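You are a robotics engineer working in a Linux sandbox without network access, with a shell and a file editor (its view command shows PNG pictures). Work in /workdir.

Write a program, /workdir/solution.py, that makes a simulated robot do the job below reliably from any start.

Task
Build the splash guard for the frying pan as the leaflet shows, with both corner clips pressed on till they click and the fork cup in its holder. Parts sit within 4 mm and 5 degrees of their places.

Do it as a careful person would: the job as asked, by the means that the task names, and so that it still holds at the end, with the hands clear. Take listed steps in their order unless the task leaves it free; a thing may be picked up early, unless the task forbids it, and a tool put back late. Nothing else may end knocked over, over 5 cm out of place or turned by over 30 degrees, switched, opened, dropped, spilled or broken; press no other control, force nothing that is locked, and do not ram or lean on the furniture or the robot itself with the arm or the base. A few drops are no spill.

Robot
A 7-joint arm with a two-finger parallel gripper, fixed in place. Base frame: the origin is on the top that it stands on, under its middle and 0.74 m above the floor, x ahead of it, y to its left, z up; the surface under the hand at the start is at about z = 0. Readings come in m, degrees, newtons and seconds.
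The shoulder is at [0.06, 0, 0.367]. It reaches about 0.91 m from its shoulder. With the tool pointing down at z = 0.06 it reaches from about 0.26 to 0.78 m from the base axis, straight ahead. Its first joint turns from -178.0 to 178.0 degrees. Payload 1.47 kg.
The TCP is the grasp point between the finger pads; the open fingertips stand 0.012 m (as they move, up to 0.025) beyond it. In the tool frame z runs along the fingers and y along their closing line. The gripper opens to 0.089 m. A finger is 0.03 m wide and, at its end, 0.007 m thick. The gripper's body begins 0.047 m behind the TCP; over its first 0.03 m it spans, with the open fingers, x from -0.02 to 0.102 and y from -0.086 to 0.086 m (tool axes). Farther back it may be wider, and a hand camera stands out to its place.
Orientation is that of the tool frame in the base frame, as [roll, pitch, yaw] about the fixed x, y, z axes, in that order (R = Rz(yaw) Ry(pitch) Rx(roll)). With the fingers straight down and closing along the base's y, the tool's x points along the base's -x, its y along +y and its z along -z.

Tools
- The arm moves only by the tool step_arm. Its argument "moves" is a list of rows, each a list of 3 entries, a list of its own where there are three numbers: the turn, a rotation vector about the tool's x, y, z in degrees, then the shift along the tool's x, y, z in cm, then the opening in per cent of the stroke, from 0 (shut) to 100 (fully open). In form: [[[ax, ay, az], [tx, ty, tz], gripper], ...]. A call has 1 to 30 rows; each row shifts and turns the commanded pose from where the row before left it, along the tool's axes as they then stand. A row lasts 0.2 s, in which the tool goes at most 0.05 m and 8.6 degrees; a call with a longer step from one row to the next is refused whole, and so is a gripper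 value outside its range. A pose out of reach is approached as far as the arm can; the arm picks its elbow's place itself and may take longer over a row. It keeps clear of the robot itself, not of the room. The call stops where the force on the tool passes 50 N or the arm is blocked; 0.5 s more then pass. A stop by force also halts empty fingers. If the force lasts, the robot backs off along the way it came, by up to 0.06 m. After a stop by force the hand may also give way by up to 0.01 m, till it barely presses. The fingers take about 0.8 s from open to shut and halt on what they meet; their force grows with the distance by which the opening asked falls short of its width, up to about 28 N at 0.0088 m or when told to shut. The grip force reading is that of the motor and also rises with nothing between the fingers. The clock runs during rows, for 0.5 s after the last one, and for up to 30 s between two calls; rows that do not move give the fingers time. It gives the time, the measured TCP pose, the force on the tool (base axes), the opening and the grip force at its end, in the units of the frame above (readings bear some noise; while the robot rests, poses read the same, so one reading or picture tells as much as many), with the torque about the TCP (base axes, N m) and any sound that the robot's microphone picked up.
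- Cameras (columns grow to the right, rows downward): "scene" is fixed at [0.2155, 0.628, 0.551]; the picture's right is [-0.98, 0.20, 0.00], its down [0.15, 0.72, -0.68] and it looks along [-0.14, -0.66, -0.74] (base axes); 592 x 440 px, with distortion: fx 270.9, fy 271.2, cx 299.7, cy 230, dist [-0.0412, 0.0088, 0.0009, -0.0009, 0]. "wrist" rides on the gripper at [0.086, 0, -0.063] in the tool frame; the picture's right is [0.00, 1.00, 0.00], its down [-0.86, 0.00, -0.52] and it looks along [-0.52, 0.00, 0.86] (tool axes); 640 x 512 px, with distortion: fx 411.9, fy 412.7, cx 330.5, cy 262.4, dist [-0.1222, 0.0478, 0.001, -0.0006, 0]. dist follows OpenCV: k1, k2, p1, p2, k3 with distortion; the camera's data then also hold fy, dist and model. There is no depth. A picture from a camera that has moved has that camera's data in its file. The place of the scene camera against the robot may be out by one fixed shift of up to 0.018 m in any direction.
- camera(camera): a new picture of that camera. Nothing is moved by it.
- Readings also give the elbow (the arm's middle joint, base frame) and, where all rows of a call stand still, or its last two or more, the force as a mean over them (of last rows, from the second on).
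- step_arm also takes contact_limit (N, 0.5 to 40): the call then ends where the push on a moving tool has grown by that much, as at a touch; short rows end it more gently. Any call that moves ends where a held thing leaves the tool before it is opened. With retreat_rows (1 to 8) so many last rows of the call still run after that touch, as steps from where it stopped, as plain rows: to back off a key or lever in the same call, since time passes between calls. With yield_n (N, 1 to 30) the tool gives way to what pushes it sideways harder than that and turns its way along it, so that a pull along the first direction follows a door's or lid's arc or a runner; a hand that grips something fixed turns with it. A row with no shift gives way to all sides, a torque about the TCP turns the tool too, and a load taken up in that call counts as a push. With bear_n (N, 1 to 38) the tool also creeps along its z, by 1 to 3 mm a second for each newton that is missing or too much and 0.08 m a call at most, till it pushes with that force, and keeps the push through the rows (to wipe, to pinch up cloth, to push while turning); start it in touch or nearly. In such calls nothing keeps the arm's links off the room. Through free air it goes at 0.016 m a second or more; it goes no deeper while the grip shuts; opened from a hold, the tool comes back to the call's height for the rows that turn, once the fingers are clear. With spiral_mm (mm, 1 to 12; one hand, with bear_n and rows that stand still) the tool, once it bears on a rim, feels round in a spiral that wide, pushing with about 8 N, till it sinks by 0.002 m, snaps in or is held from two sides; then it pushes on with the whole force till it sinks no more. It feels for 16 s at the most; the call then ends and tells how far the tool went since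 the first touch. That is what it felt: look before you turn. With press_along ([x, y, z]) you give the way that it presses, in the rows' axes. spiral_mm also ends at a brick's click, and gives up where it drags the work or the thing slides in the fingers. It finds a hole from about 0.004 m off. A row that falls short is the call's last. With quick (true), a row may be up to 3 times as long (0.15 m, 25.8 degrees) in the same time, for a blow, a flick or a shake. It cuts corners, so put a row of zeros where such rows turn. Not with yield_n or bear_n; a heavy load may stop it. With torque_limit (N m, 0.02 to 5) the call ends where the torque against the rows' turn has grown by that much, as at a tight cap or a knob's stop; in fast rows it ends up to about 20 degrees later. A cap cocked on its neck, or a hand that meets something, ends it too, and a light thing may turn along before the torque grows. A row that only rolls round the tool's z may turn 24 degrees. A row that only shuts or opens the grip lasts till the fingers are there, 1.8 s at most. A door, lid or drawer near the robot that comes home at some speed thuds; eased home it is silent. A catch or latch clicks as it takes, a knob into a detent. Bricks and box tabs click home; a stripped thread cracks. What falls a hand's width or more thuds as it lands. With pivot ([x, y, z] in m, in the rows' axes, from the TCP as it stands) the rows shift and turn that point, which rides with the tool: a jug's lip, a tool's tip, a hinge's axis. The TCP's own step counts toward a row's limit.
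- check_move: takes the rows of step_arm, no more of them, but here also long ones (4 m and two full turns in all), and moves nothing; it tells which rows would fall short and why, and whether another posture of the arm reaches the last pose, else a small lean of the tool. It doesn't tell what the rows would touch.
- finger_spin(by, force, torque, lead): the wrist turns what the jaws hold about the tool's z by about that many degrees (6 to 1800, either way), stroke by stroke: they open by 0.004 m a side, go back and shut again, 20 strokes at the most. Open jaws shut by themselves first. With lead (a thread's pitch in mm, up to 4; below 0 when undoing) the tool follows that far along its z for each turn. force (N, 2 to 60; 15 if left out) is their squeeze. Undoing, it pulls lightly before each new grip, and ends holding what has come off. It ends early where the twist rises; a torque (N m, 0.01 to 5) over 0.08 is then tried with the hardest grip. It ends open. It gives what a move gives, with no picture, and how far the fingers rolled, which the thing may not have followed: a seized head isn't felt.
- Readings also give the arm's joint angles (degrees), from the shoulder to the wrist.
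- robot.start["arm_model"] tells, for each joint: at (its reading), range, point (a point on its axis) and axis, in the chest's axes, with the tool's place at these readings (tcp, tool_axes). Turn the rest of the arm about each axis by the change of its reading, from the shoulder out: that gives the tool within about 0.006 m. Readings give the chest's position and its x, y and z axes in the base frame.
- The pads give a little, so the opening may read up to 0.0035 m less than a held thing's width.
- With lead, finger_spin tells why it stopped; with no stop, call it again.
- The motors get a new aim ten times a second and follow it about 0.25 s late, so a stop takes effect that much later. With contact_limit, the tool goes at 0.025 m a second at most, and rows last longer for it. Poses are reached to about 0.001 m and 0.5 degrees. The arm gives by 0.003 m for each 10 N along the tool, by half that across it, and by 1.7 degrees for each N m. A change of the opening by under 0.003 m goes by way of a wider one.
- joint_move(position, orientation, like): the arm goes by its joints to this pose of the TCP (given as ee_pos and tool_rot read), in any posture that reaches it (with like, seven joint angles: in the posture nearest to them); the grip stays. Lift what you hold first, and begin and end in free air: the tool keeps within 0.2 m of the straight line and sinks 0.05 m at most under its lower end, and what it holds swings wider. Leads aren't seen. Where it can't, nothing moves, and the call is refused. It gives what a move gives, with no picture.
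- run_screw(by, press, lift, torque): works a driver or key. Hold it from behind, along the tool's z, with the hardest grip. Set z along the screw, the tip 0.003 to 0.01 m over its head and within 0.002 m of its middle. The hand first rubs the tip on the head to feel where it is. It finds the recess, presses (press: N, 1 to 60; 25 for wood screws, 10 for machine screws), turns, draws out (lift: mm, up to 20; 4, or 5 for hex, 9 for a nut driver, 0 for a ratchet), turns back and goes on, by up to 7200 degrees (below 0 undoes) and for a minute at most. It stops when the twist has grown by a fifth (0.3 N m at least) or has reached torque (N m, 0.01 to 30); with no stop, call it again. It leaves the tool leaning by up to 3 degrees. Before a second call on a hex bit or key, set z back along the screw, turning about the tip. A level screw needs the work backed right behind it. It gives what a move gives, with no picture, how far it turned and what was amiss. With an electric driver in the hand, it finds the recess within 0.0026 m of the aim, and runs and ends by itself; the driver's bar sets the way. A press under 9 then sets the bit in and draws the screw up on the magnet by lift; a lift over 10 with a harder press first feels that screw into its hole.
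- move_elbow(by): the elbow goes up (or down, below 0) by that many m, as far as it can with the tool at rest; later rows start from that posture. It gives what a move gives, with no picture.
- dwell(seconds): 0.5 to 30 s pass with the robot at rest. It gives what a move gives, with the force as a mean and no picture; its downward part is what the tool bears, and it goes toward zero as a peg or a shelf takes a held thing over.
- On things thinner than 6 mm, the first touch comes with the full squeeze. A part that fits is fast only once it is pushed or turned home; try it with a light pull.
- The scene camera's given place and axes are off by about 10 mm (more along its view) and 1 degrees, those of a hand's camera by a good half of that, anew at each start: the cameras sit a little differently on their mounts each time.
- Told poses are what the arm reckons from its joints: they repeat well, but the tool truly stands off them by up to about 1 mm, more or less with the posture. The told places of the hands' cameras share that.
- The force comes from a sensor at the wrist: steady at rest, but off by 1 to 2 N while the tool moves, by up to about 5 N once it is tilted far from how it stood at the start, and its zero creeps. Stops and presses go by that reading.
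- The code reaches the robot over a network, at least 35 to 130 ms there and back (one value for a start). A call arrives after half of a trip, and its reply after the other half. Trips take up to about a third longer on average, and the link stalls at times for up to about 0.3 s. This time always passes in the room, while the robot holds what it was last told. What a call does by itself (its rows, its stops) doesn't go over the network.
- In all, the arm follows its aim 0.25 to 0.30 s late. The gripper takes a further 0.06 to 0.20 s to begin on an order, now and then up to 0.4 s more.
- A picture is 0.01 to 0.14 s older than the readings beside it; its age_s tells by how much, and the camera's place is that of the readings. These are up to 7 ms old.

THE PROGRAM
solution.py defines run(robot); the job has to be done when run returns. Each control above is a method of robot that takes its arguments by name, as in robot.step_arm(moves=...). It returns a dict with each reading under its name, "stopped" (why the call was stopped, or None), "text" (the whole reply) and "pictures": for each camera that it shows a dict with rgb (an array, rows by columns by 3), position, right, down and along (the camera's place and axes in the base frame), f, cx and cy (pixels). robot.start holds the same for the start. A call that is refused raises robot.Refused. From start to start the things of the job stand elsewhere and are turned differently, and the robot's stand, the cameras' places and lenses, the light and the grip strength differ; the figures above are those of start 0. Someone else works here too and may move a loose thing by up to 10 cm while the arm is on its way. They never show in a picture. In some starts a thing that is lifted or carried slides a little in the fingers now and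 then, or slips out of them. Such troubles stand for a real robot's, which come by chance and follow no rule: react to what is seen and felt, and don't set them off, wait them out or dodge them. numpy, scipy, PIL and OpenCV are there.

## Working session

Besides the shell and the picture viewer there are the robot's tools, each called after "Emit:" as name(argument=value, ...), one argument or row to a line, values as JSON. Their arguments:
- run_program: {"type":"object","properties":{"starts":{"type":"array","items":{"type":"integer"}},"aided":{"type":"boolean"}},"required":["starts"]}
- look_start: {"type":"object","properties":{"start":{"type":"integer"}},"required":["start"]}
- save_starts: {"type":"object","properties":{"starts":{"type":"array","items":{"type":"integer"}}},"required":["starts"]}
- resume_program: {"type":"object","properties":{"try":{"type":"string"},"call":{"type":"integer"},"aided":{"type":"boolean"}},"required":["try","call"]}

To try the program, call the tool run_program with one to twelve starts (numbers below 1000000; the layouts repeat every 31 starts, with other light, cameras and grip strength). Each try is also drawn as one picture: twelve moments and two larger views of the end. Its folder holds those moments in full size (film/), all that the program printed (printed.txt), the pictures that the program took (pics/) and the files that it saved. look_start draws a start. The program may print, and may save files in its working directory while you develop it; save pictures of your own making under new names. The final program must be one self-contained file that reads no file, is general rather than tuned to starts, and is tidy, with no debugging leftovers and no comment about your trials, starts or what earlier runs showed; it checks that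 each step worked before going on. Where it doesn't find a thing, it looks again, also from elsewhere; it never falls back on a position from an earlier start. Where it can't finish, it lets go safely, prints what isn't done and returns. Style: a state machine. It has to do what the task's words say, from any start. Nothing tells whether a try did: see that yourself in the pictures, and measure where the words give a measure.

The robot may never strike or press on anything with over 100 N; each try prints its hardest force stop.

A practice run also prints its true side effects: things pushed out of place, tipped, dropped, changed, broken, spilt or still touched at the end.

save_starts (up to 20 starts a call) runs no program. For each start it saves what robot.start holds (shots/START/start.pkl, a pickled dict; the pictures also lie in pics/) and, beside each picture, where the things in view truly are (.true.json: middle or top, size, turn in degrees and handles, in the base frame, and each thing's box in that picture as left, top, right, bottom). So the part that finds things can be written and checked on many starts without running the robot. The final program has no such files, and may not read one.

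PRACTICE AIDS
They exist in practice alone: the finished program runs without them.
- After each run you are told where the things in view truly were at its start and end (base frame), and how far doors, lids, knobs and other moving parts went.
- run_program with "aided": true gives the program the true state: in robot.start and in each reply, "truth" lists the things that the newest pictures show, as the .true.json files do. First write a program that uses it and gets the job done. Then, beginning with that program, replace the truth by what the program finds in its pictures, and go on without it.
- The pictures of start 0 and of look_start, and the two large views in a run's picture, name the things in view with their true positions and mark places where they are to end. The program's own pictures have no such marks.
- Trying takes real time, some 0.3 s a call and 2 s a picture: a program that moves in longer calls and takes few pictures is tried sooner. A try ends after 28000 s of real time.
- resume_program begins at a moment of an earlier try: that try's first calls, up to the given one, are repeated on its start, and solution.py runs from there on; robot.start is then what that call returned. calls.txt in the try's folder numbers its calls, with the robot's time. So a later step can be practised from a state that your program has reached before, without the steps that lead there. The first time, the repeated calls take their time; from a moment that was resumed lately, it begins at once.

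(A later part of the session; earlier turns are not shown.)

Emit:
run_program(
  starts=[224,225,226,227,228,229,230,231,232,233,234,235],
  aided=true,
)

```text
start 224: the program ran to its end; ended at 1313 s after 715 calls; force stops 10, the hardest at 61 N; side effects: none; picture: runs/023_start224/film.png
truly, at the start (base frame, m): splash guard foot middle [0.296, 0.332, 0.033], turned 89.0 degrees; wide guard panel middle [0.345, -0.045, 0.083], turned 8.0 degrees; guard wing middle [0.337, 0.009, 0.083], turned -172.0 degrees; guard wing middle [0.33, 0.064, 0.083], turned -172.0 degrees; fork cup middle [0.347, 0.734, 0.043], turned -38.0 degrees; corner clip middle [0.455, 0.352, 0.012], turned -86.0 degrees; corner clip middle [0.446, 0.549, 0.012], turned 139.0 degrees; slotted panel board middle [0.338, 0.007, 0.019], turned 98.0 degrees
truly, at the end (base frame, m): splash guard foot middle [0.296, 0.332, 0.033], turned 89.0 degrees; wide guard panel middle [0.204, 0.307, 0.091], turned 89.0 degrees; guard wing middle [0.298, 0.17, 0.091], turned 179.0 degrees; guard wing middle [0.303, 0.44, 0.091], turned 179.0 degrees; fork cup middle [0.439, 0.812, 0.024], turned 76.0 degrees; corner clip middle [0.207, 0.442, 0.164], turned -1.0 degrees; corner clip middle [0.202, 0.173, 0.164], turned 179.0 degrees; slotted panel board middle [0.338, 0.007, 0.019], turned 98.0 degrees
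carry: the clip by the holder has slipped out of the fingers
grip: the clip by the holder is not where it was
carry: the other clip has slipped out of the fingers
carry: the fork cup has slipped out of the fingers
search: the force on the tool passed its limit at 50 N (the readings are from after the stop); the commanded pose is now the measured one
search: the force on the tool passed its limit at 61 N (the readings are from after the stop); the commanded pose is now the measured one
search: the force on the tool passed its limit at 50 N (the readings are from after the stop); the commanded pose is now the measured one
search: the force on the tool passed its limit at 53 N (the readings are from after the stop); the commanded pose is now the measured one
search: the force on the tool passed its limit at 50 N (the readings are from after the stop); the commanded pose is now the measured one
search: the force on the tool passed its limit at 50 N (the readings are from after the stop); the commanded pose is now the measured one
examine: the fork cup is not where it was
search: the force on the tool passed its limit at 50 N (the readings are from after the stop); the commanded pose is now the measured one
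search: the force on the tool passed its limit at 54 N (the readings are from after the stop); the commanded pose is now the measured one
search: the force on the tool passed its limit at 50 N (the readings are from after the stop); the commanded pose is now the measured one
search: the force on the tool passed its limit at 51 N (the readings are from after the stop); the commanded pose is now the measured one
Not done: the fork cup

start 225: the program ran to its end; ended at 626 s after 334 calls; force stops 0; side effects: none; picture: runs/023_start225/film.png
truly, at the start (base frame, m): splash guard foot middle [0.347, 0.269, 0.033], turned 85.0 degrees; wide guard panel middle [0.369, -0.081, 0.083], turned -1.0 degrees; guard wing middle [0.369, -0.026, 0.083], turned 179.0 degrees; guard wing middle [0.37, 0.029, 0.083], turned 179.0 degrees; fork cup middle [0.301, 0.567, 0.051], turned 4.0 degrees; corner clip middle [0.433, 0.52, 0.02], turned 80.0 degrees; corner clip middle [0.511, 0.289, 0.012], turned 1.0 degrees; slotted panel board middle [0.369, -0.029, 0.019], turned 89.0 degrees
truly, at the end (base frame, m): splash guard foot middle [0.347, 0.269, 0.033], turned 85.0 degrees; wide guard panel middle [0.253, 0.251, 0.091], turned 85.0 degrees; guard wing middle [0.337, 0.107, 0.091], turned 175.0 degrees; guard wing middle [0.362, 0.376, 0.091], turned 175.0 degrees; fork cup middle [0.401, 0.747, 0.024], turned -120.0 degrees; corner clip middle [0.24, 0.117, 0.164], turned 85.0 degrees; corner clip middle [0.265, 0.386, 0.164], turned -5.0 degrees; teal clip board middle [0.38, 0.555, 0.004], turned 87.0 degrees
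grip: the clip by the holder is not where it was
carry: the clip by the holder has slipped out of the fingers
carry: the other clip has slipped out of the fingers
carry: the fork cup has slipped out of the fingers
plan: there is no grip that brings the fork cup to its place
plan: there is no grip that brings the fork cup to its place
plan: there is no grip that brings the fork cup to its place
plan: there is no grip that brings the fork cup to its place
Not done: the fork cup

start 226: the program ran to its end; ended at 886 s after 417 calls; force stops 0; side effects: none; picture: runs/023_start226/film.png
truly, at the start (base frame, m): splash guard foot middle [0.338, 0.283, 0.033], turned 88.0 degrees; wide guard panel middle [0.32, -0.076, 0.083], turned 6.0 degrees; guard wing middle [0.314, -0.021, 0.083], turned -174.0 degrees; guard wing middle [0.309, 0.034, 0.083], turned -174.0 degrees; fork cup middle [0.334, 0.535, 0.051], turned 10.0 degrees; corner clip middle [0.48, 0.505, 0.012], turned -34.0 degrees; corner clip middle [0.169, 0.497, 0.012], turned 36.0 degrees; splash guard leaflet middle [-0.024, 0.51, 0.133], turned 102.0 degrees; teal clip board middle [0.32, 0.558, 0.004], turned 90.0 degrees
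truly, at the end (base frame, m): splash guard foot middle [0.338, 0.283, 0.033], turned 88.0 degrees; wide guard panel middle [0.245, 0.26, 0.091], turned 88.0 degrees; guard wing middle [0.337, 0.12, 0.091], turned 178.0 degrees; guard wing middle [0.348, 0.39, 0.091], turned 178.0 degrees; fork cup middle [0.388, 0.433, 0.053], turned -62.0 degrees; corner clip middle [0.251, 0.394, 0.164], turned -2.0 degrees; corner clip middle [0.24, 0.125, 0.164], turned 88.0 degrees
carry: the other wing has slipped out of the fingers
grip: the clip by the holder is not where it was
carry: the clip by the holder has slipped out of the fingers
carry: the other clip has slipped out of the fingers
carry: the fork cup has slipped out of the fingers
carry: the fork cup has slipped out of the fingers
The splash guard is built.

start 227: the program ran to its end; ended at 1389 s after 729 calls; force stops 11, the hardest at 59 N; side effects: none; picture: runs/023_start227/film.png
truly, at the start (base frame, m): splash guard foot middle [0.3, 0.328, 0.033], turned 90.0 degrees; wide guard panel middle [0.309, -0.047, 0.083], turned -7.0 degrees; guard wing middle [0.315, 0.008, 0.083], turned 173.0 degrees; guard wing middle [0.321, 0.063, 0.083], turned 173.0 degrees; fork cup middle [0.19, 0.74, 0.043], turned 137.0 degrees; corner clip middle [0.463, 0.425, 0.012], turned 47.0 degrees; corner clip middle [0.478, 0.5, 0.012], turned -92.0 degrees; teal clip board middle [0.292, 0.614, 0.004], turned 104.0 degrees; slotted panel board middle [0.315, 0.006, 0.019], turned 83.0 degrees
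truly, at the end (base frame, m): splash guard foot middle [0.3, 0.328, 0.033], turned 90.0 degrees; wide guard panel middle [0.208, 0.302, 0.091], turned 90.0 degrees; guard wing middle [0.305, 0.166, 0.091], turned -180.0 degrees; guard wing middle [0.305, 0.436, 0.091], turned 180.0 degrees; corner clip middle [0.208, 0.167, 0.164], turned 90.0 degrees; corner clip middle [0.208, 0.437, 0.164], turned -90.0 degrees; slotted panel board middle [0.315, 0.005, 0.019], turned 83.0 degrees
carry: the clip by the holder has slipped out of the fingers
carry: the other clip has slipped out of the fingers
carry: the other clip has slipped out of the fingers
carry: the fork cup has slipped out of the fingers
search: the force on the tool passed its limit at 50 N (the readings are from after the stop); the commanded pose is now the measured one
search: the force on the tool passed its limit at 59 N (the readings are from after the stop); the commanded pose is now the measured one
search: the force on the tool passed its limit at 50 N (the readings are from after the stop); the commanded pose is now the measured one
search: the force on the tool passed its limit at 50 N (the readings are from after the stop); the commanded pose is now the measured one
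search: the force on the tool passed its limit at 50 N (the readings are from after the stop); the commanded pose is now the measured one
search: the force on the tool passed its limit at 50 N (the readings are from after the stop); the commanded pose is now the measured one
search: the force on the tool passed its limit at 50 N (the readings are from after the stop); the commanded pose is now the measured one
search: the force on the tool passed its limit at 50 N (the readings are from after the stop); the commanded pose is now the measured one
search: the force on the tool passed its limit at 50 N (the readings are from after the stop); the commanded pose is now the measured one
search: the force on the tool passed its limit at 50 N (the readings are from after the stop); the commanded pose is now the measured one
search: the force on the tool passed its limit at 50 N (the readings are from after the stop); the commanded pose is now the measured one
Not done: the fork cup

start 228: the program ran to its end; ended at 750 s after 371 calls; force stops 0; side effects: none; picture: runs/023_start228/film.png
truly, at the start (base frame, m): splash guard foot middle [0.355, 0.229, 0.033], turned -1.0 degrees; wide guard panel middle [0.355, -0.105, 0.083], turned -12.0 degrees; guard wing middle [0.366, -0.051, 0.083], turned 168.0 degrees; guard wing middle [0.377, 0.003, 0.083], turned 168.0 degrees; fork cup middle [0.436, 0.628, 0.043], turned 127.0 degrees; corner clip middle [0.394, 0.451, 0.02], turned 73.0 degrees; corner clip middle [0.518, 0.44, 0.012], turned -104.0 degrees; slotted panel board middle [0.366, -0.053, 0.019], turned 78.0 degrees
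truly, at the end (base frame, m): splash guard foot middle [0.355, 0.229, 0.033], turned -1.0 degrees; wide guard panel middle [0.329, 0.321, 0.091], turned -1.0 degrees; guard wing middle [0.193, 0.228, 0.091], turned 89.0 degrees; guard wing middle [0.463, 0.222, 0.091], turned 89.0 degrees; fork cup middle [0.507, 0.182, 0.053], turned -133.0 degrees; corner clip middle [0.194, 0.324, 0.164], turned 179.0 degrees; corner clip middle [0.464, 0.319, 0.164], turned -91.0 degrees
carry: the other wing has slipped out of the fingers
carry: the clip by the holder has slipped out of the fingers
carry: the clip by the holder has slipped out of the fingers
carry: the other clip has slipped out of the fingers
carry: the fork cup has slipped out of the fingers
carry: the fork cup has slipped out of the fingers
The splash guard is built.

start 229: the program ran to its end; ended at 1091 s after 556 calls; force stops 0; side effects: none; picture: runs/023_start229/film.png
truly, at the start (base frame, m): splash guard foot middle [0.308, 0.264, 0.033], turned 89.0 degrees; wide guard panel middle [0.325, -0.084, 0.083], turned 1.0 degrees; guard wing middle [0.324, -0.029, 0.083], turned -179.0 degrees; guard wing middle [0.323, 0.026, 0.083], turned -179.0 degrees; fork cup middle [0.233, 0.766, 0.043], turned -85.0 degrees; corner clip middle [0.464, 0.282, 0.012], turned -175.0 degrees; corner clip middle [0.477, 0.469, 0.012], turned -173.0 degrees; splash guard leaflet middle [-0.071, 0.535, 0.133], turned 88.0 degrees; teal clip board middle [0.319, 0.547, 0.004], turned 96.0 degrees
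truly, at the end (base frame, m): splash guard foot middle [0.308, 0.264, 0.033], turned 89.0 degrees; wide guard panel middle [0.215, 0.238, 0.091], turned 89.0 degrees; guard wing middle [0.309, 0.101, 0.091], turned 179.0 degrees; guard wing middle [0.315, 0.371, 0.091], turned 179.0 degrees; fork cup middle [0.2, 0.851, 0.024], turned -159.0 degrees; corner clip middle [0.212, 0.103, 0.164], turned -91.0 degrees; corner clip middle [0.218, 0.373, 0.164], turned 179.0 degrees; splash guard leaflet middle [-0.071, 0.535, 0.133], turned 88.0 degrees; teal clip board middle [0.319, 0.547, 0.004], turned 96.0 degrees
carry: the clip by the holder has slipped out of the fingers
carry: the other clip has slipped out of the fingers
grip: the other clip is not where it was
carry: the fork cup has slipped out of the fingers
search: the fork cup is nowhere to be seen
search: the fork cup is nowhere to be seen
search: the fork cup is nowhere to be seen
search: the fork cup is nowhere to be seen
Not done: the fork cup

start 230: the program ran to its end; ended at 698 s after 335 calls; force stops 0; side effects: none; picture: runs/023_start230/film.png
truly, at the start (base frame, m): splash guard foot middle [0.325, 0.233, 0.033], turned -99.0 degrees; wide guard panel middle [0.351, -0.133, 0.083], turned -6.0 degrees; guard wing middle [0.357, -0.079, 0.083], turned 174.0 degrees; guard wing middle [0.362, -0.024, 0.083], turned 174.0 degrees; fork cup middle [0.235, 0.691, 0.043], turned -40.0 degrees; corner clip middle [0.492, 0.368, 0.012], turned 164.0 degrees; corner clip middle [0.515, 0.259, 0.012], turned -160.0 degrees; splash guard leaflet middle [-0.028, 0.458, 0.133], turned 73.0 degrees; teal clip board middle [0.37, 0.508, 0.004], turned 90.0 degrees
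truly, at the end (base frame, m): splash guard foot middle [0.325, 0.233, 0.033], turned -99.0 degrees; wide guard panel middle [0.421, 0.246, 0.091], turned 81.0 degrees; guard wing middle [0.346, 0.394, 0.091], turned -9.0 degrees; guard wing middle [0.304, 0.128, 0.091], turned -9.0 degrees; fork cup middle [0.258, 0.091, 0.053], turned -82.0 degrees; corner clip middle [0.402, 0.112, 0.164], turned 171.0 degrees; corner clip middle [0.444, 0.379, 0.164], turned 81.0 degrees
grip: the clip by the holder is not where it was
carry: the clip by the holder has slipped out of the fingers
carry: the other clip has slipped out of the fingers
carry: the fork cup has slipped out of the fingers
The splash guard is built.

start 231: the program ran to its end; ended at 757 s after 451 calls; force stops 0; side effects: sg clip on the floor; picture: runs/023_start231/film.png
truly, at the start (base frame, m): splash guard foot middle [0.31, 0.227, 0.033], turned -104.0 degrees; wide guard panel middle [0.329, -0.139, 0.083], turned 2.0 degrees; guard wing middle [0.327, -0.084, 0.083], turned -178.0 degrees; guard wing middle [0.325, -0.029, 0.083], turned -178.0 degrees; fork cup middle [0.161, 0.548, 0.024], turned -90.0 degrees; corner clip middle [0.375, 0.476, 0.02], turned 83.0 degrees; corner clip middle [0.471, 0.564, 0.012], turned -28.0 degrees; splash guard leaflet middle [-0.037, 0.473, 0.133], turned 73.0 degrees; teal clip board middle [0.32, 0.508, 0.004], turned 90.0 degrees
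truly, at the end (base frame, m): splash guard foot middle [0.31, 0.227, 0.033], turned -104.0 degrees; wide guard panel middle [0.407, 0.232, 0.091], turned 76.0 degrees; guard wing middle [0.347, 0.385, 0.091], turned -14.0 degrees; guard wing middle [0.281, 0.123, 0.091], turned -14.0 degrees; fork cup middle [0.161, 0.548, 0.024], turned -90.0 degrees; corner clip middle [0.374, 0.101, 0.164], turned 76.0 degrees; splash guard leaflet middle [-0.037, 0.473, 0.133], turned 73.0 degrees; teal clip board middle [0.32, 0.508, 0.004], turned 90.0 degrees
carry: the clip by the holder has slipped out of the fingers
carry: the other clip has slipped out of the fingers
search: the other clip is nowhere to be seen
search: the other clip is nowhere to be seen
search: the other clip is nowhere to be seen
search: the other clip is nowhere to be seen
Not done: the other clip, the fork cup

start 232: the program ran to its end; ended at 588 s after 293 calls; force stops 0; side effects: none; picture: runs/023_start232/film.png
truly, at the start (base frame, m): splash guard foot middle [0.318, 0.232, 0.033], turned 90.0 degrees; wide guard panel middle [0.315, -0.129, 0.083], turned -2.0 degrees; guard wing middle [0.316, -0.074, 0.083], turned 178.0 degrees; guard wing middle [0.318, -0.019, 0.083], turned 178.0 degrees; fork cup middle [0.247, 0.508, 0.051], turned 36.0 degrees; corner clip middle [0.3, 0.687, 0.012], turned -158.0 degrees; corner clip middle [0.474, 0.523, 0.012], turned -101.0 degrees; teal clip board middle [0.328, 0.511, 0.004], turned 88.0 degrees; splash guard leaflet middle [-0.027, 0.447, 0.133], turned 106.0 degrees
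truly, at the end (base frame, m): splash guard foot middle [0.318, 0.232, 0.033], turned 90.0 degrees; wide guard panel middle [0.226, 0.204, 0.091], turned 90.0 degrees; guard wing middle [0.324, 0.069, 0.091], turned -180.0 degrees; guard wing middle [0.322, 0.339, 0.091], turned -179.0 degrees; fork cup middle [0.359, 0.383, 0.053], turned 11.0 degrees; corner clip middle [0.225, 0.339, 0.164], turned -89.0 degrees; corner clip middle [0.227, 0.069, 0.164], turned -179.0 degrees
carry: the clip by the holder has slipped out of the fingers
carry: the other clip has slipped out of the fingers
press: the other clip does not go home
carry: the fork cup has slipped out of the fingers
The splash guard is built.

start 233: the program ran to its end; ended at 941 s after 395 calls; force stops 0; side effects: none; picture: runs/023_start233/film.png
truly, at the start (base frame, m): splash guard foot middle [0.36, 0.176, 0.033], turned 96.0 degrees; wide guard panel middle [0.348, -0.187, 0.083], turned -4.0 degrees; guard wing middle [0.352, -0.132, 0.083], turned 176.0 degrees; guard wing middle [0.356, -0.077, 0.083], turned 176.0 degrees; fork cup middle [0.309, 0.438, 0.051], turned 160.0 degrees; corner clip middle [0.428, 0.422, 0.02], turned 86.0 degrees; corner clip middle [0.415, 0.571, 0.012], turned 112.0 degrees; slotted panel board middle [0.352, -0.135, 0.019], turned 86.0 degrees
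truly, at the end (base frame, m): splash guard foot middle [0.36, 0.176, 0.033], turned 96.0 degrees; wide guard panel middle [0.271, 0.138, 0.091], turned 96.0 degrees; guard wing middle [0.381, 0.014, 0.091], turned -174.0 degrees; guard wing middle [0.353, 0.283, 0.091], turned -174.0 degrees; fork cup middle [0.309, 0.438, 0.051], turned 160.0 degrees; corner clip middle [0.433, 0.338, 0.015], turned 107.0 degrees; corner clip middle [0.257, 0.272, 0.164], turned -174.0 degrees; teal clip board middle [0.372, 0.451, 0.004], turned 93.0 degrees
carry: the clip by the holder has slipped out of the fingers
grip: the fingers shut to 0.0241 m, not on the other clip
grip: the fingers shut to 0.0241 m, not on the other clip
grip: the hand met something on its way down
grip: the hand met something on its way down
grip: the fingers shut to 0.0241 m, not on the other clip
grip: the hand met something on its way down
grip: the fingers shut to 0.0241 m, not on the other clip
grip: the hand met something on its way down
grip: the fingers shut to 0.0241 m, not on the other clip
grip: the fingers shut to 0.0241 m, not on the other clip
grip: the hand met something on its way down
grip: the fingers shut to 0.0241 m, not on the other clip
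Not done: the other clip, the fork cup

start 234: the program ran to its end; ended at 499 s after 274 calls; force stops 0; side effects: none; picture: runs/023_start234/film.png
truly, at the start (base frame, m): splash guard foot middle [0.33, 0.281, 0.033], turned -88.0 degrees; wide guard panel middle [0.396, -0.092, 0.083], turned 2.0 degrees; guard wing middle [0.395, -0.037, 0.083], turned -178.0 degrees; guard wing middle [0.393, 0.019, 0.083], turned -178.0 degrees; fork cup middle [0.507, 0.44, 0.043], turned 70.0 degrees; corner clip middle [0.508, 0.312, 0.012], turned 39.0 degrees; corner clip middle [0.491, 0.679, 0.012], turned 135.0 degrees; splash guard leaflet middle [0.003, 0.534, 0.133], turned 83.0 degrees; teal clip board middle [0.37, 0.558, 0.004], turned 90.0 degrees
truly, at the end (base frame, m): splash guard foot middle [0.33, 0.281, 0.033], turned -88.0 degrees; wide guard panel middle [0.42, 0.312, 0.091], turned 92.0 degrees; guard wing middle [0.328, 0.174, 0.091], turned 2.0 degrees; guard wing middle [0.32, 0.444, 0.091], turned 2.0 degrees; fork cup middle [0.29, 0.129, 0.053], turned 42.0 degrees; corner clip middle [0.424, 0.177, 0.164], turned 2.0 degrees; corner clip middle [0.417, 0.447, 0.164], turned 92.0 degrees
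carry: the wide panel has slipped out of the fingers
carry: the clip by the holder has slipped out of the fingers
carry: the other clip has slipped out of the fingers
carry: the fork cup has slipped out of the fingers
The splash guard is built.

start 235: the program ran to its end; ended at 542 s after 274 calls; force stops 0; side effects: none; picture: runs/023_start235/film.png
truly, at the start (base frame, m): splash guard foot middle [0.392, 0.17, 0.033], turned 93.0 degrees; wide guard panel middle [0.361, -0.191, 0.083], turned -3.0 degrees; guard wing middle [0.364, -0.136, 0.083], turned 177.0 degrees; guard wing middle [0.367, -0.081, 0.083], turned 177.0 degrees; fork cup middle [0.29, 0.602, 0.043], turned 130.0 degrees; corner clip middle [0.501, 0.535, 0.012], turned 99.0 degrees; corner clip middle [0.373, 0.614, 0.012], turned 125.0 degrees; teal clip board middle [0.366, 0.454, 0.004], turned 91.0 degrees
truly, at the end (base frame, m): splash guard foot middle [0.392, 0.17, 0.033], turned 93.0 degrees; wide guard panel middle [0.302, 0.137, 0.091], turned 93.0 degrees; guard wing middle [0.406, 0.008, 0.091], turned -177.0 degrees; guard wing middle [0.391, 0.277, 0.091], turned -177.0 degrees; fork cup middle [0.428, 0.323, 0.053], turned 54.0 degrees; corner clip middle [0.295, 0.272, 0.164], turned 93.0 degrees; corner clip middle [0.309, 0.003, 0.164], turned -177.0 degrees
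carry: the clip by the holder has slipped out of the fingers
carry: the other clip has slipped out of the fingers
carry: the fork cup has slipped out of the fingers
The splash guard is built.
```

```bash
cd /workdir && ls && wc -l src/*.py && ls runs | tail -15 && cat runs/023_start224/log.txt | head -120
```

```text
dev
mk.sh
pics
runs
shots
solution.py
src
src_v14
src_v20
start0
tab.py
tab.txt
   92 src/a_geometry.py
  157 src/b_shapes.py
  280 src/c_vision.py
  252 src/d_find.py
  268 src/e_arm.py
  170 src/f_plan.py
  407 src/g_machine.py
 1626 total
020_start223
021_start217
022_start217
023_start224
023_start225
023_start226
023_start227
023_start228
023_start229
023_start230
023_start231
023_start232
023_start233
023_start234
023_start235
   0.0 survey   v00 
   mount [ 2.463  5.003 -7.261] [-0.113  0.339 -0.064] skew [-0.1    1.311 -0.2  ] ['foot', 'leaflet', 'panel', 'clip', 'wing', 'wing', 'panel', 'cup', 'clip', 'clip']
  35.8 examine  v08 the wide panel
   face v08 [ 0.5  0.5 -0. ] 0.90 true-est[-0.5 -0.4 -0.8] tilt 2/2
  53.9 plan     v09 the wide panel
   from [ 0.346 -0.045  0.084] tilt 2 to [0.204 0.307 0.091] lean 2 0 cost 17 
  53.9 approach v09 the wide panel
   over v09 [ 0.  -0.2  0. ] 0.84 true-est[-0.6 -0.3 -0.8] tilt 2/2
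  63.7 grip     v10 the wide panel
   width 0.0027 held [ 0.003  0.    -0.61 ]
  71.1 carry    v10 the wide panel
  76.4 seat     v10 the wide panel
   foot [-0.112 -0.525] 0.07 true-est[-0.5 -0.2 0.0] tilt 0/0 | held [ 0.   0.  -0.6] [0. 0. 0.] true-est[0.2 -0.3 -0.8] tilt 0/0
   lower gap 0.7 xy [0.025 0.231] F [0.3, 0.0, 0.1]  stopped in row 10: the force on the tool chan
  91.4 check    v11 the wide panel
   at_place the wide panel True [ 0.066 -1.055  0.044] [ 0.2 -0.   0.1] 0.96 true-est[-0.6 -0.2 -0.0] tilt 0/0
  95.0 examine  v12 the wing by the holder
   face v12 [ 0.7 -0.7  0. ] 0.74 true-est[-1.1 0.6 -0.9] tilt 2/2
   face v12 [ 1.1 -1.4  0. ] 0.89 true-est[-0.6 0.9 -0.9] tilt 2/2
  98.4 plan     v13 the wing by the holder
   from [0.331 0.063 0.084] tilt 2 to [0.302 0.439 0.091] lean 2 0 cost 14 
  98.4 approach v13 the wing by the holder
   over v13 [-0.2  1.3 -0.1] 0.88 true-est[-0.4 -0.4 -0.8] tilt 2/2
 107.6 grip     v14 the wing by the holder
   width 0.0027 held [ 0.096 -0.     0.3  ]
 115.0 carry    v14 the wing by the holder
 120.6 seat     v14 the wing by the holder
   foot [0.088 0.237] 0.1 true-est[-0.6 -0.7 0.0] tilt 0/0 | held [ 0.1 -0.   0.3] [0. 0. 0.] true-est[-0.3 0.4 -1.1] tilt 0/0
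   lower gap 0.9 xy [0.728 0.12 ] F [0.2, -0.5, 0.3]  stopped in row 4: the force on the tool chang
 137.3 check    v15 the wing by the holder
   at_place the wing by the holder True [0.364 0.825 0.119] [ 0.  -0.1  0. ] 0.83 true-est[0.4 -0.7 -0.1] tilt 0/0
 140.9 examine  v16 the other wing
   face v16 [-0.2  2.5 -0.1] 0.71 true-est[-0.9 -1.9 -0.8] tilt 1/2
 144.6 plan     v17 the other wing
   from [0.338 0.011 0.084] tilt 1 to [0.298 0.17  0.091] lean 1 0 cost 6 
 144.6 approach v17 the other wing
   over v17 [ 0.1 -0.9  0. ] 0.91 true-est[-1.0 -1.0 -0.8] tilt 2/2
 153.3 grip     v18 the other wing
   width 0.0027 held [ 0.256 -0.     0.095]
 160.8 carry    v18 the other wing
 165.3 seat     v18 the other wing
   foot [0.283 0.614] 0.05 true-est[-0.8 -1.4 0.0] tilt 0/0 | held [ 0.3 -0.   0.1] [0. 0. 0.] true-est[-0.8 0.4 -0.5] tilt 0/0
   lower gap 0.7 xy [ 0.31 -0.62] F [0.6, -0.3, 0.8]  stopped in row 4: the force on the tool chang
 181.2 check    v19 the other wing
   at_place the other wing True [0.019 0.042 0.017] [-0.1  0.  -0.1] 0.92 true-est[-0.5 -0.7 -0.0] tilt 0/0
 184.8 examine  v20 the clip by the holder
 184.8 plan     v20 the clip by the holder
   from [0.456 0.353 0.012] tilt 0 to [0.206 0.442 0.164] lean 0 0 cost 23 
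 184.8 approach v20 the clip by the holder
   over v20 [-2.  -0.3  0.4] 0.78 true-est[0.9 -0.3 -0.4] tilt 0/0
 196.1 grip     v21 the clip by the holder
   width 0.03 held [ 0.383 -0.     0.332]
   DROP test at 0.07
 207.4 recover  v22 the clip by the holder
 210.9 search   v22 the clip by the holder
   at_place the clip by the holder none
   find corner clip ('corner clip', array([0.456, 0.354, 0.012]), 0, 0.59, 'true-est[-1.7 1.0 -0.0] tilt 0/0')
 228.0 examine  v26 the clip by the holder
 228.0 plan     v26 the clip by the holder
   from [0.456 0.354 0.012] tilt 0 to [0.206 0.442 0.164] lean 0 0 cost 24 
 228.0 approach v26 the clip by the holder
   over v26 [-2.   1.2  0.5] 0.71 true-est[0.3 -0.2 -0.5] tilt 0/0
 240.8 grip     v27 the clip by the holder
   GONE v27 corner clip [0.454 0.355 0.012] true-est[20.3 -94.2 -0.5] tilt 0/0
   !! Setback the clip by the holder is not where it was [0.454, 0.3552, 0.041] 0.0497
 246.2 recover  v28 the clip by the holder
 249.0 search   v28 the clip by the holder
   at_place the clip by the holder none
   find corner clip ('corner clip', array([0.475, 0.26 , 0.012]), 0, 0.6, 'true-est[-1.0 0.8 -0.0] tilt 0/0')
 265.9 examine  v32 the clip by the holder
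 265.9 plan     v32 the clip by the holder
   from [0.475 0.26  0.012] tilt 0 to [0.206 0.442 0.164] lean 0 0 cost 23 
 265.9 approach v32 the clip by the holder
   over v32 [-0.3  0.1  0.4] 0.70 true-est[-0.7 0.7 -0.5] tilt 0/0
 278.1 grip     v33 the clip by the holder
   width 0.03 held [-0.543  0.     0.602]
 285.1 carry    v34 the clip by the holder
 289.8 seat     v34 the clip by the holder
   foot [ 0.707 -0.803] -0.28 true-est[-1.7 -0.1 0.0] tilt 0/0 | held [ 0.6 -0.1  0.7] [ 0.  4. -0.] true-est[0.7 0.5 -3.4] tilt 4/1
   lower gap 5.8 xy [-0.904  0.468] F [-1.4, -0.5, 0.7] snap stopped in row 4: the force on the tool chang
 298.3 check    v35 the clip by the holder
   at_place the clip by the holder True [0.61  0.387 0.34 ] [-0.1 -0.   0.1] 0.78 true-est[-0.9 0.4 -0.3] tilt 0/0
 299.3 examine  v36 the other clip
 299.3 plan     v36 the other clip
   from [0.447 0.55  0.012] tilt 0 to [0.202 0.171 0.164] lean 0 0 cost 28 
 299.3 approach v36 the other clip
   over v36 [ 0.1 -1.5  0.4] 0.74 true-est[-1.0 0.7 -0.4] tilt 0/0
 309.8 grip     v37 the other clip
   width 0.03 held [-0.21  0.    0.53]
   DROP test at 0.06
 320.7 recover  v38 the other clip
 324.2 search   v38 the other clip
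   at_place the other clip none
   find corner clip ('corner clip', array([0.447, 0.549, 0.012]), 0, 0.56, 'true-est[-0.1 0.2 -0.0] tilt 0/0')
 343.5 examine  v42 the other clip
 343.5 plan     v42 the other clip
   from [0.447 0.549 0.012] tilt 0 to [0.202 0.171 0.164] lean 0 0 cost 27 
 343.5 approach v42 the other clip
   over v42 [ 1.3 -0.4  0.4] 0.71 true-est[-1.5 0.6 -0.4] tilt 0/0
 354.4 grip     v43 the other clip
   width 0.03 held [-0.321 -0.    -0.437]
 361.2 carry    v44 the other clip
 367.0 seat     v44 the other clip
   foot [-0.039  1.789] 0.05 true-est[-1.6 -2.0 0.0] tilt 0/0 | held [1.3 0.1 2. ] [ 0. -0.  0.] true-est[-0.6 -0.1 -2.3] tilt 0/1
   lower gap 1.7 xy [-0.334 -0.306] F [-1.7, -1.5, -0.2] snap stopped in row 5: the force on the tool chang
 375.6 check    v45 the other clip
   at_place the other clip True [ 0.449 -0.082  0.613] [-0.1  0.   0.1] 0.82 true-est[-0.5 0.1 -0.6] tilt 0/0
 376.7 examine  v46 the fork cup
 376.7 plan     v46 the fork cup
   from [0.346 0.735 0.042] tilt 0 to [0.343 0.485 0.052] lean 30 30 cost 73 
 376.7 approach v46 the fork cup
   over v46 [ 1.8 -0.1  1.1] 0.69 true-est[-1.2 -1.0 0.0] tilt 0/0
 389.4 grip     v47 the fork cup
   width 0.0481 held [-0.237  0.     0.301]
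   DROP test at 0.06
 401.1 recover  v48 the fork cup
 404.6 search   v48 the fork cup
   at_place the fork cup none
   find fork cup None
   find fork cup None
```

```bash
cd /workdir && cat src/e_arm.py
```

```text
# ------------------------------------------------------------------------------- the arm

STROKE = 0.089
DAMPING = 1e-4 * np.eye(6)
BEHIND = -0.22          # no link goes farther back than this
WAY_ROOM = 0.015        # kept from everything on the way between two postures


class Setback(Exception):
    """A step did not go as it should."""
    weight = 1


class DeadEnd(Setback):
    """All that could be tried has been; more of the same is not likely to help."""
    weight = 3


class Mishap(Setback):
    """A part has slipped or been moved: the way in which it was tried is not at fault."""


def finger_balls(width):
    """The fingers as balls (x, y, z, radius) in the tool frame."""
    y, tip = width / 2, tip_reach(width)
    return np.array([[x, side * (y + out), tip - back, radius] for side in (-1, 1)
                     for out, back, radius, across in (
                         (0.0035, 0.004, 0.003, (-0.012, -0.004, 0.004, 0.012)),
                         (0.005, 0.018, 0.007, (-0.009, 0.009)),
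                         (0.008, 0.034, 0.010, (-0.008, 0.008)))
                     for x in across])


def hand_balls(width):
    """The knuckles, the gripper's body, the camera and the box behind as balls, likewise."""
    y = width / 2
    pairs = [(0, y + 0.012, -0.028, 0.018), (0, y + 0.021, -0.055, 0.021),
             (0, y / 2 + 0.035, -0.08, 0.022), (0, 0.025, -0.125, 0.04),
             (-0.049, 0.012, -0.089, 0.016)]
    singles = [(0, 0, -0.072, 0.026), (0, 0, -0.17, 0.045), (0.086, 0, -0.066, 0.026),
               (0.06, 0, -0.1, 0.02), (-0.042, 0, -0.115, 0.028)]
    return np.array([(x, side * out, z, radius) for x, out, z, radius in pairs for side in (-1, 1)]
                    + singles)


def gripper_balls(width, give=0.0):
    """Both together, with less to spare round the fingers, and by give less round the hand."""
    return np.vstack([hand_balls(width) - [0, 0, 0, give], finger_balls(width) - [0, 0, 0, 0.003]])


def placed(pose, balls):
    return np.c_[pose(balls[:, :3]), balls[:, 3]]


def clearance(balls, obstacles):
    """The least distance of the balls from the obstacles."""
    return min((shape.distance(pose.local(balls[:, :3])) - balls[:, 3]).min()
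               for shape, pose in obstacles)


class Chain:
    """The arm's joints: where they put the tool and the links, and which reach a pose."""

    def __init__(self, start):
        model = start["arm_model"]
        chest = Pose(start["chest position"], np.array(start["chest axes"]).T)
        self.zero = np.array(model["at"])
        self.low, self.high = np.array(model["range"]).T + [[4], [-4]]
        self.low[3], self.high[3] = 28, self.high[3] + 2
        self.points = chest(model["point"])
        self.axes = np.array(model["axis"]) @ chest.R.T
        self.axes /= length(self.axes)[:, None]
        self.tool = chest * Pose(model["tcp"], np.array(model["tool_axes"]).T)

    def forward(self, joints):
        """The tool's pose, and a point and the direction of each joint's axis."""
        moved, points, axes = Pose(), [], []
        for point, axis, change in zip(self.points, self.axes, joints - self.zero):
            points.append(moved(point))
            axes.append(moved.R @ axis)
            R = turn(*(axis * change))
            moved = moved * Pose(point - R @ point, R)
        return moved * self.tool, np.array(points), np.array(axes)

    def solve(self, goal, seed):
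        """Joints near seed that reach goal, the third one moved least; None if there are none."""
        joints = np.clip(seed, self.low, self.high)
        for _ in range(25):
            tool, points, axes = self.forward(joints)
            miss = np.r_[goal.p - tool.p, 0.3 * cv2.Rodrigues(goal.R @ tool.R.T)[0].ravel()]
            if length(miss) < 3e-4:
                return joints
            J = np.hstack([np.cross(axes, tool.p - points), 0.3 * axes]).T
            ease = np.array([1, 1, 0.2, 1, 1, 1, 1])
            for _ in range(2):      # the second time without the joints that are at a stop
                step = np.degrees(J * ease).T @ np.linalg.solve(J * ease @ J.T + DAMPING, miss)
                ease *= np.where(step > 0, joints < self.high, joints > self.low)
            joints = np.clip(joints + step / max(1.0, np.abs(step).max() / 20), self.low, self.high)
        return None

    def postures(self, goal):
        """Elbow-up joints that reach goal, the plainest first."""
        wrist = goal([0, 0, -0.247]) - SHOULDER
        if length(wrist) < 0.77:
            azimuth = bearing(wrist)
            roll = wrap(270 + azimuth - bearing(goal.R[:, 1]))
            for swivel in (0, -25, 25, -55, 55):
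                joints = self.solve(goal, [azimuth - swivel, 15, swivel, 110, 0, 55, roll])
                if joints is not None:
                    yield joints

    def room(self, joints, width, obstacles, load=None):
        """How far the arm, its hand and a Thing held in it stay from everything."""
        tool, points, axes = self.forward(joints)
        upper = np.c_[np.linspace(points[1], points[3], 4)[1:], np.full(3, 0.065)]
        fore = np.vstack([np.linspace(points[4] - 0.34 * axes[4], points[4], 7),
                          points[6] - 0.08 * axes[6]])
        balls = [np.c_[fore, np.full(8, 0.06)], placed(tool, gripper_balls(width))]
        if load:
            balls.append(placed(tool * load.pose, load.shape.balls))
        balls = np.vstack(balls)
        both = np.vstack([upper, balls])
        return min(clearance(both, FIXTURES + obstacles), clearance(balls[7:], [COLUMN]),
                   (both[:, 0] - both[:, 3]).min() - BEHIND)

    def passable(self, start, end, room):
        """Whether the tool stays up, near its straight line and clear between two postures."""
        tools = [self.forward(joints)[0] for joints in np.linspace(start, end, 15)]
        places = np.array([tool.p for tool in tools])
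        sinks = min(places[[0, -1], 2]) - places[:, 2].min()
        strays = length(places - np.linspace(places[0], places[-1], 15)).max()
        if sinks > 0.02 or strays > 0.13:
            return False
        corners = [tool(box((-0.1, 0.1), (0,), (-0.25, 0))) for tool in tools]
        way = 14 * length(np.diff(corners, axis=0)).max() + 1e-6
        least, done = max(min(WAY_ROOM, room(start) - 0.002, room(end) - 0.002), -0.006), 0.0
        while done < 1:
            gap = room(start + done * (end - start))
            if gap < least:
                return False
            done += max(gap - least / 2, 0.005) / way
        return True

    def route(self, start, end, room, depth=3):
        """Postures that lead from start to end, each passable from the last; or None."""
        if self.passable(start, end, room):
            return [end]
        first, tool, last = (self.forward(at)[0] for at in (start, (start + end) / 2, end))
        out = (tool.p - SHOULDER) * [1, 1, 0]
        reach, height = np.clip(length(out), 0.33, 0.68), max(first.p[2], last.p[2])
        for reach, lift in ((reach, 0), (reach, 0.05), (0.56, 0.05)) if depth else ():
            goal = Pose(SHOULDER + out * reach / length(out), tool.R).at_height(height + lift)
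            middle = self.solve(goal, (start + end) / 2)
            if middle is not None and room(middle) > WAY_ROOM:
                there = self.route(start, middle, room, depth - 1)
                onward = there and self.route(middle, end, room, depth - 1)
                if onward:
                    return there + onward
        return None


class Arm:
    """The robot's controls, in terms of poses in the base frame."""

    def __init__(self, robot):
        self.robot, self.chain = robot, Chain(robot.start)
        self.reading = robot.start
        self.aim, self.opening = self.tool, STROKE
        self.mount = Pose()
        self.skew = robot.start["pictures"]["wrist"]["position"] - self.tool(CAMERA.p)

    @property
    def tool(self):
        axes = Rotation.from_euler("xyz", self.reading["tool_rot"], degrees=True).as_matrix()
        return Pose(self.reading["ee_pos"], axes)

    @property
    def joints(self):
        return np.array(self.reading["joint angles"])

    @property
    def width(self):
        return self.reading["gripper_width"]

    def rows(self, goal, speed):
        """The rows of a straight move from the present aim to goal."""
        way, spin = goal.p - self.aim.p, turn_of(self.aim.R.T @ goal.R)
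        count = int(max(length(way) / (0.2 * speed), length(spin) / 5)) + 1
        return [[list(spin / count), list(100 * way / count @ self.aim.R @ turn(*spin * i / count)),
                 100 * self.opening / STROKE] for i in range(count)]

    def still(self, count):
        return [[[0, 0, 0], [0, 0, 0], 100 * self.opening / STROKE]] * count

    def run_rows(self, rows, **options):
        """Runs the rows; tells why they were stopped, if they were."""
        for first in range(0, len(rows), 30):
            self.reading = self.robot.step_arm(moves=rows[first:first + 30], **options)
            if self.reading["stopped"]:
                return self.reading["stopped"]
        return None

    def line(self, goal, speed=0.12, **options):
        """Moves straight to goal; tells why it was stopped, if it was."""
        stopped = self.run_rows(self.rows(goal, speed) + self.still(1), **options)
        if stopped:
            way, spin = goal.p - self.aim.p, turn_of(self.aim.R.T @ goal.R)
            done = np.clip((self.tool.p - self.aim.p) @ way / max(way @ way, 1e-9), 0, 1)
            goal = Pose(self.aim.p + done * way, self.aim.R @ turn(*spin * done))
        self.aim = goal
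        return stopped

    def move(self, goal, speed=0.12):
        """Moves straight to goal through free air."""
        if self.line(goal, speed) or length(self.tool.p - goal.p) > 0.005:
            raise Setback(f"a move fell short ({self.reading['stopped']})")

    def set_opening(self, opening):
        self.opening = min(opening, STROKE)
        self.run_rows(self.still(2))

    def swing(self, joints, halvings=1):
        """Goes by the joints to a posture, in halves if the robot will not do it in one;
        tells whether it got there."""
        goal = self.chain.forward(joints)[0]
        angles = Rotation.from_matrix(goal.R).as_euler("xyz", degrees=True)
        try:
            self.reading = self.robot.joint_move(
                position=list(goal.p), orientation=list(angles), like=list(joints))
        except self.robot.Refused:
            return halvings > 0 and all(self.swing(part, halvings - 1)
                                        for part in ((self.joints + joints) / 2, joints))
        stopped = self.reading["stopped"]
        self.aim = self.tool if stopped else goal
        if stopped:
            raise (Mishap if "left the tool" in stopped else Setback)(stopped)
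        return True

    def travel(self, postures, obstacles, load=None):
        """Goes to the first of the postures to which there is a free way."""
        room = partial(self.chain.room, width=self.width, obstacles=obstacles, load=load)
        for joints in postures:
            route = self.chain.route(self.joints, joints, room)
            if route and all(map(self.swing, route)):
                return
        raise Setback("there is no free way for the arm")

    def view(self):
        """A wrist picture, taken at rest."""
        self.reading = self.robot.dwell(seconds=0.5)
        picture = self.robot.camera(camera="wrist")["pictures"]["wrist"]
        axes = Rotation.from_matrix(np.c_[picture["right"], picture["down"], picture["along"]])
        told = Pose(picture["position"] - self.skew, axes.as_matrix())
        return View(picture, told, self.mount, self.width)

    def look(self, target, distance, heading, obstacles, low=False):
        """A picture of target from about this distance and heading; from above, or from low."""
        pitches, least = ((-20, -10, -30, 0), 0.15) if low else ((10, 0, 25, -15, 45), 0.24)
        axes = (pointing_down(heading + aside, pitch)
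                for aside in (0, 25, -25, 50, -50, 90, -90, 180) for pitch in pitches)
        goals = (Pose(target - R @ CAMERA([0, 0, distance]), R) for R in axes)
        postures = (joints for goal in goals if goal.p[2] > least
                    for joints in self.chain.postures(goal)
                    if self.chain.room(joints, self.width, obstacles) > 0.02)
        self.travel(itertools.islice(postures, 12), obstacles)
        return self.view()
```

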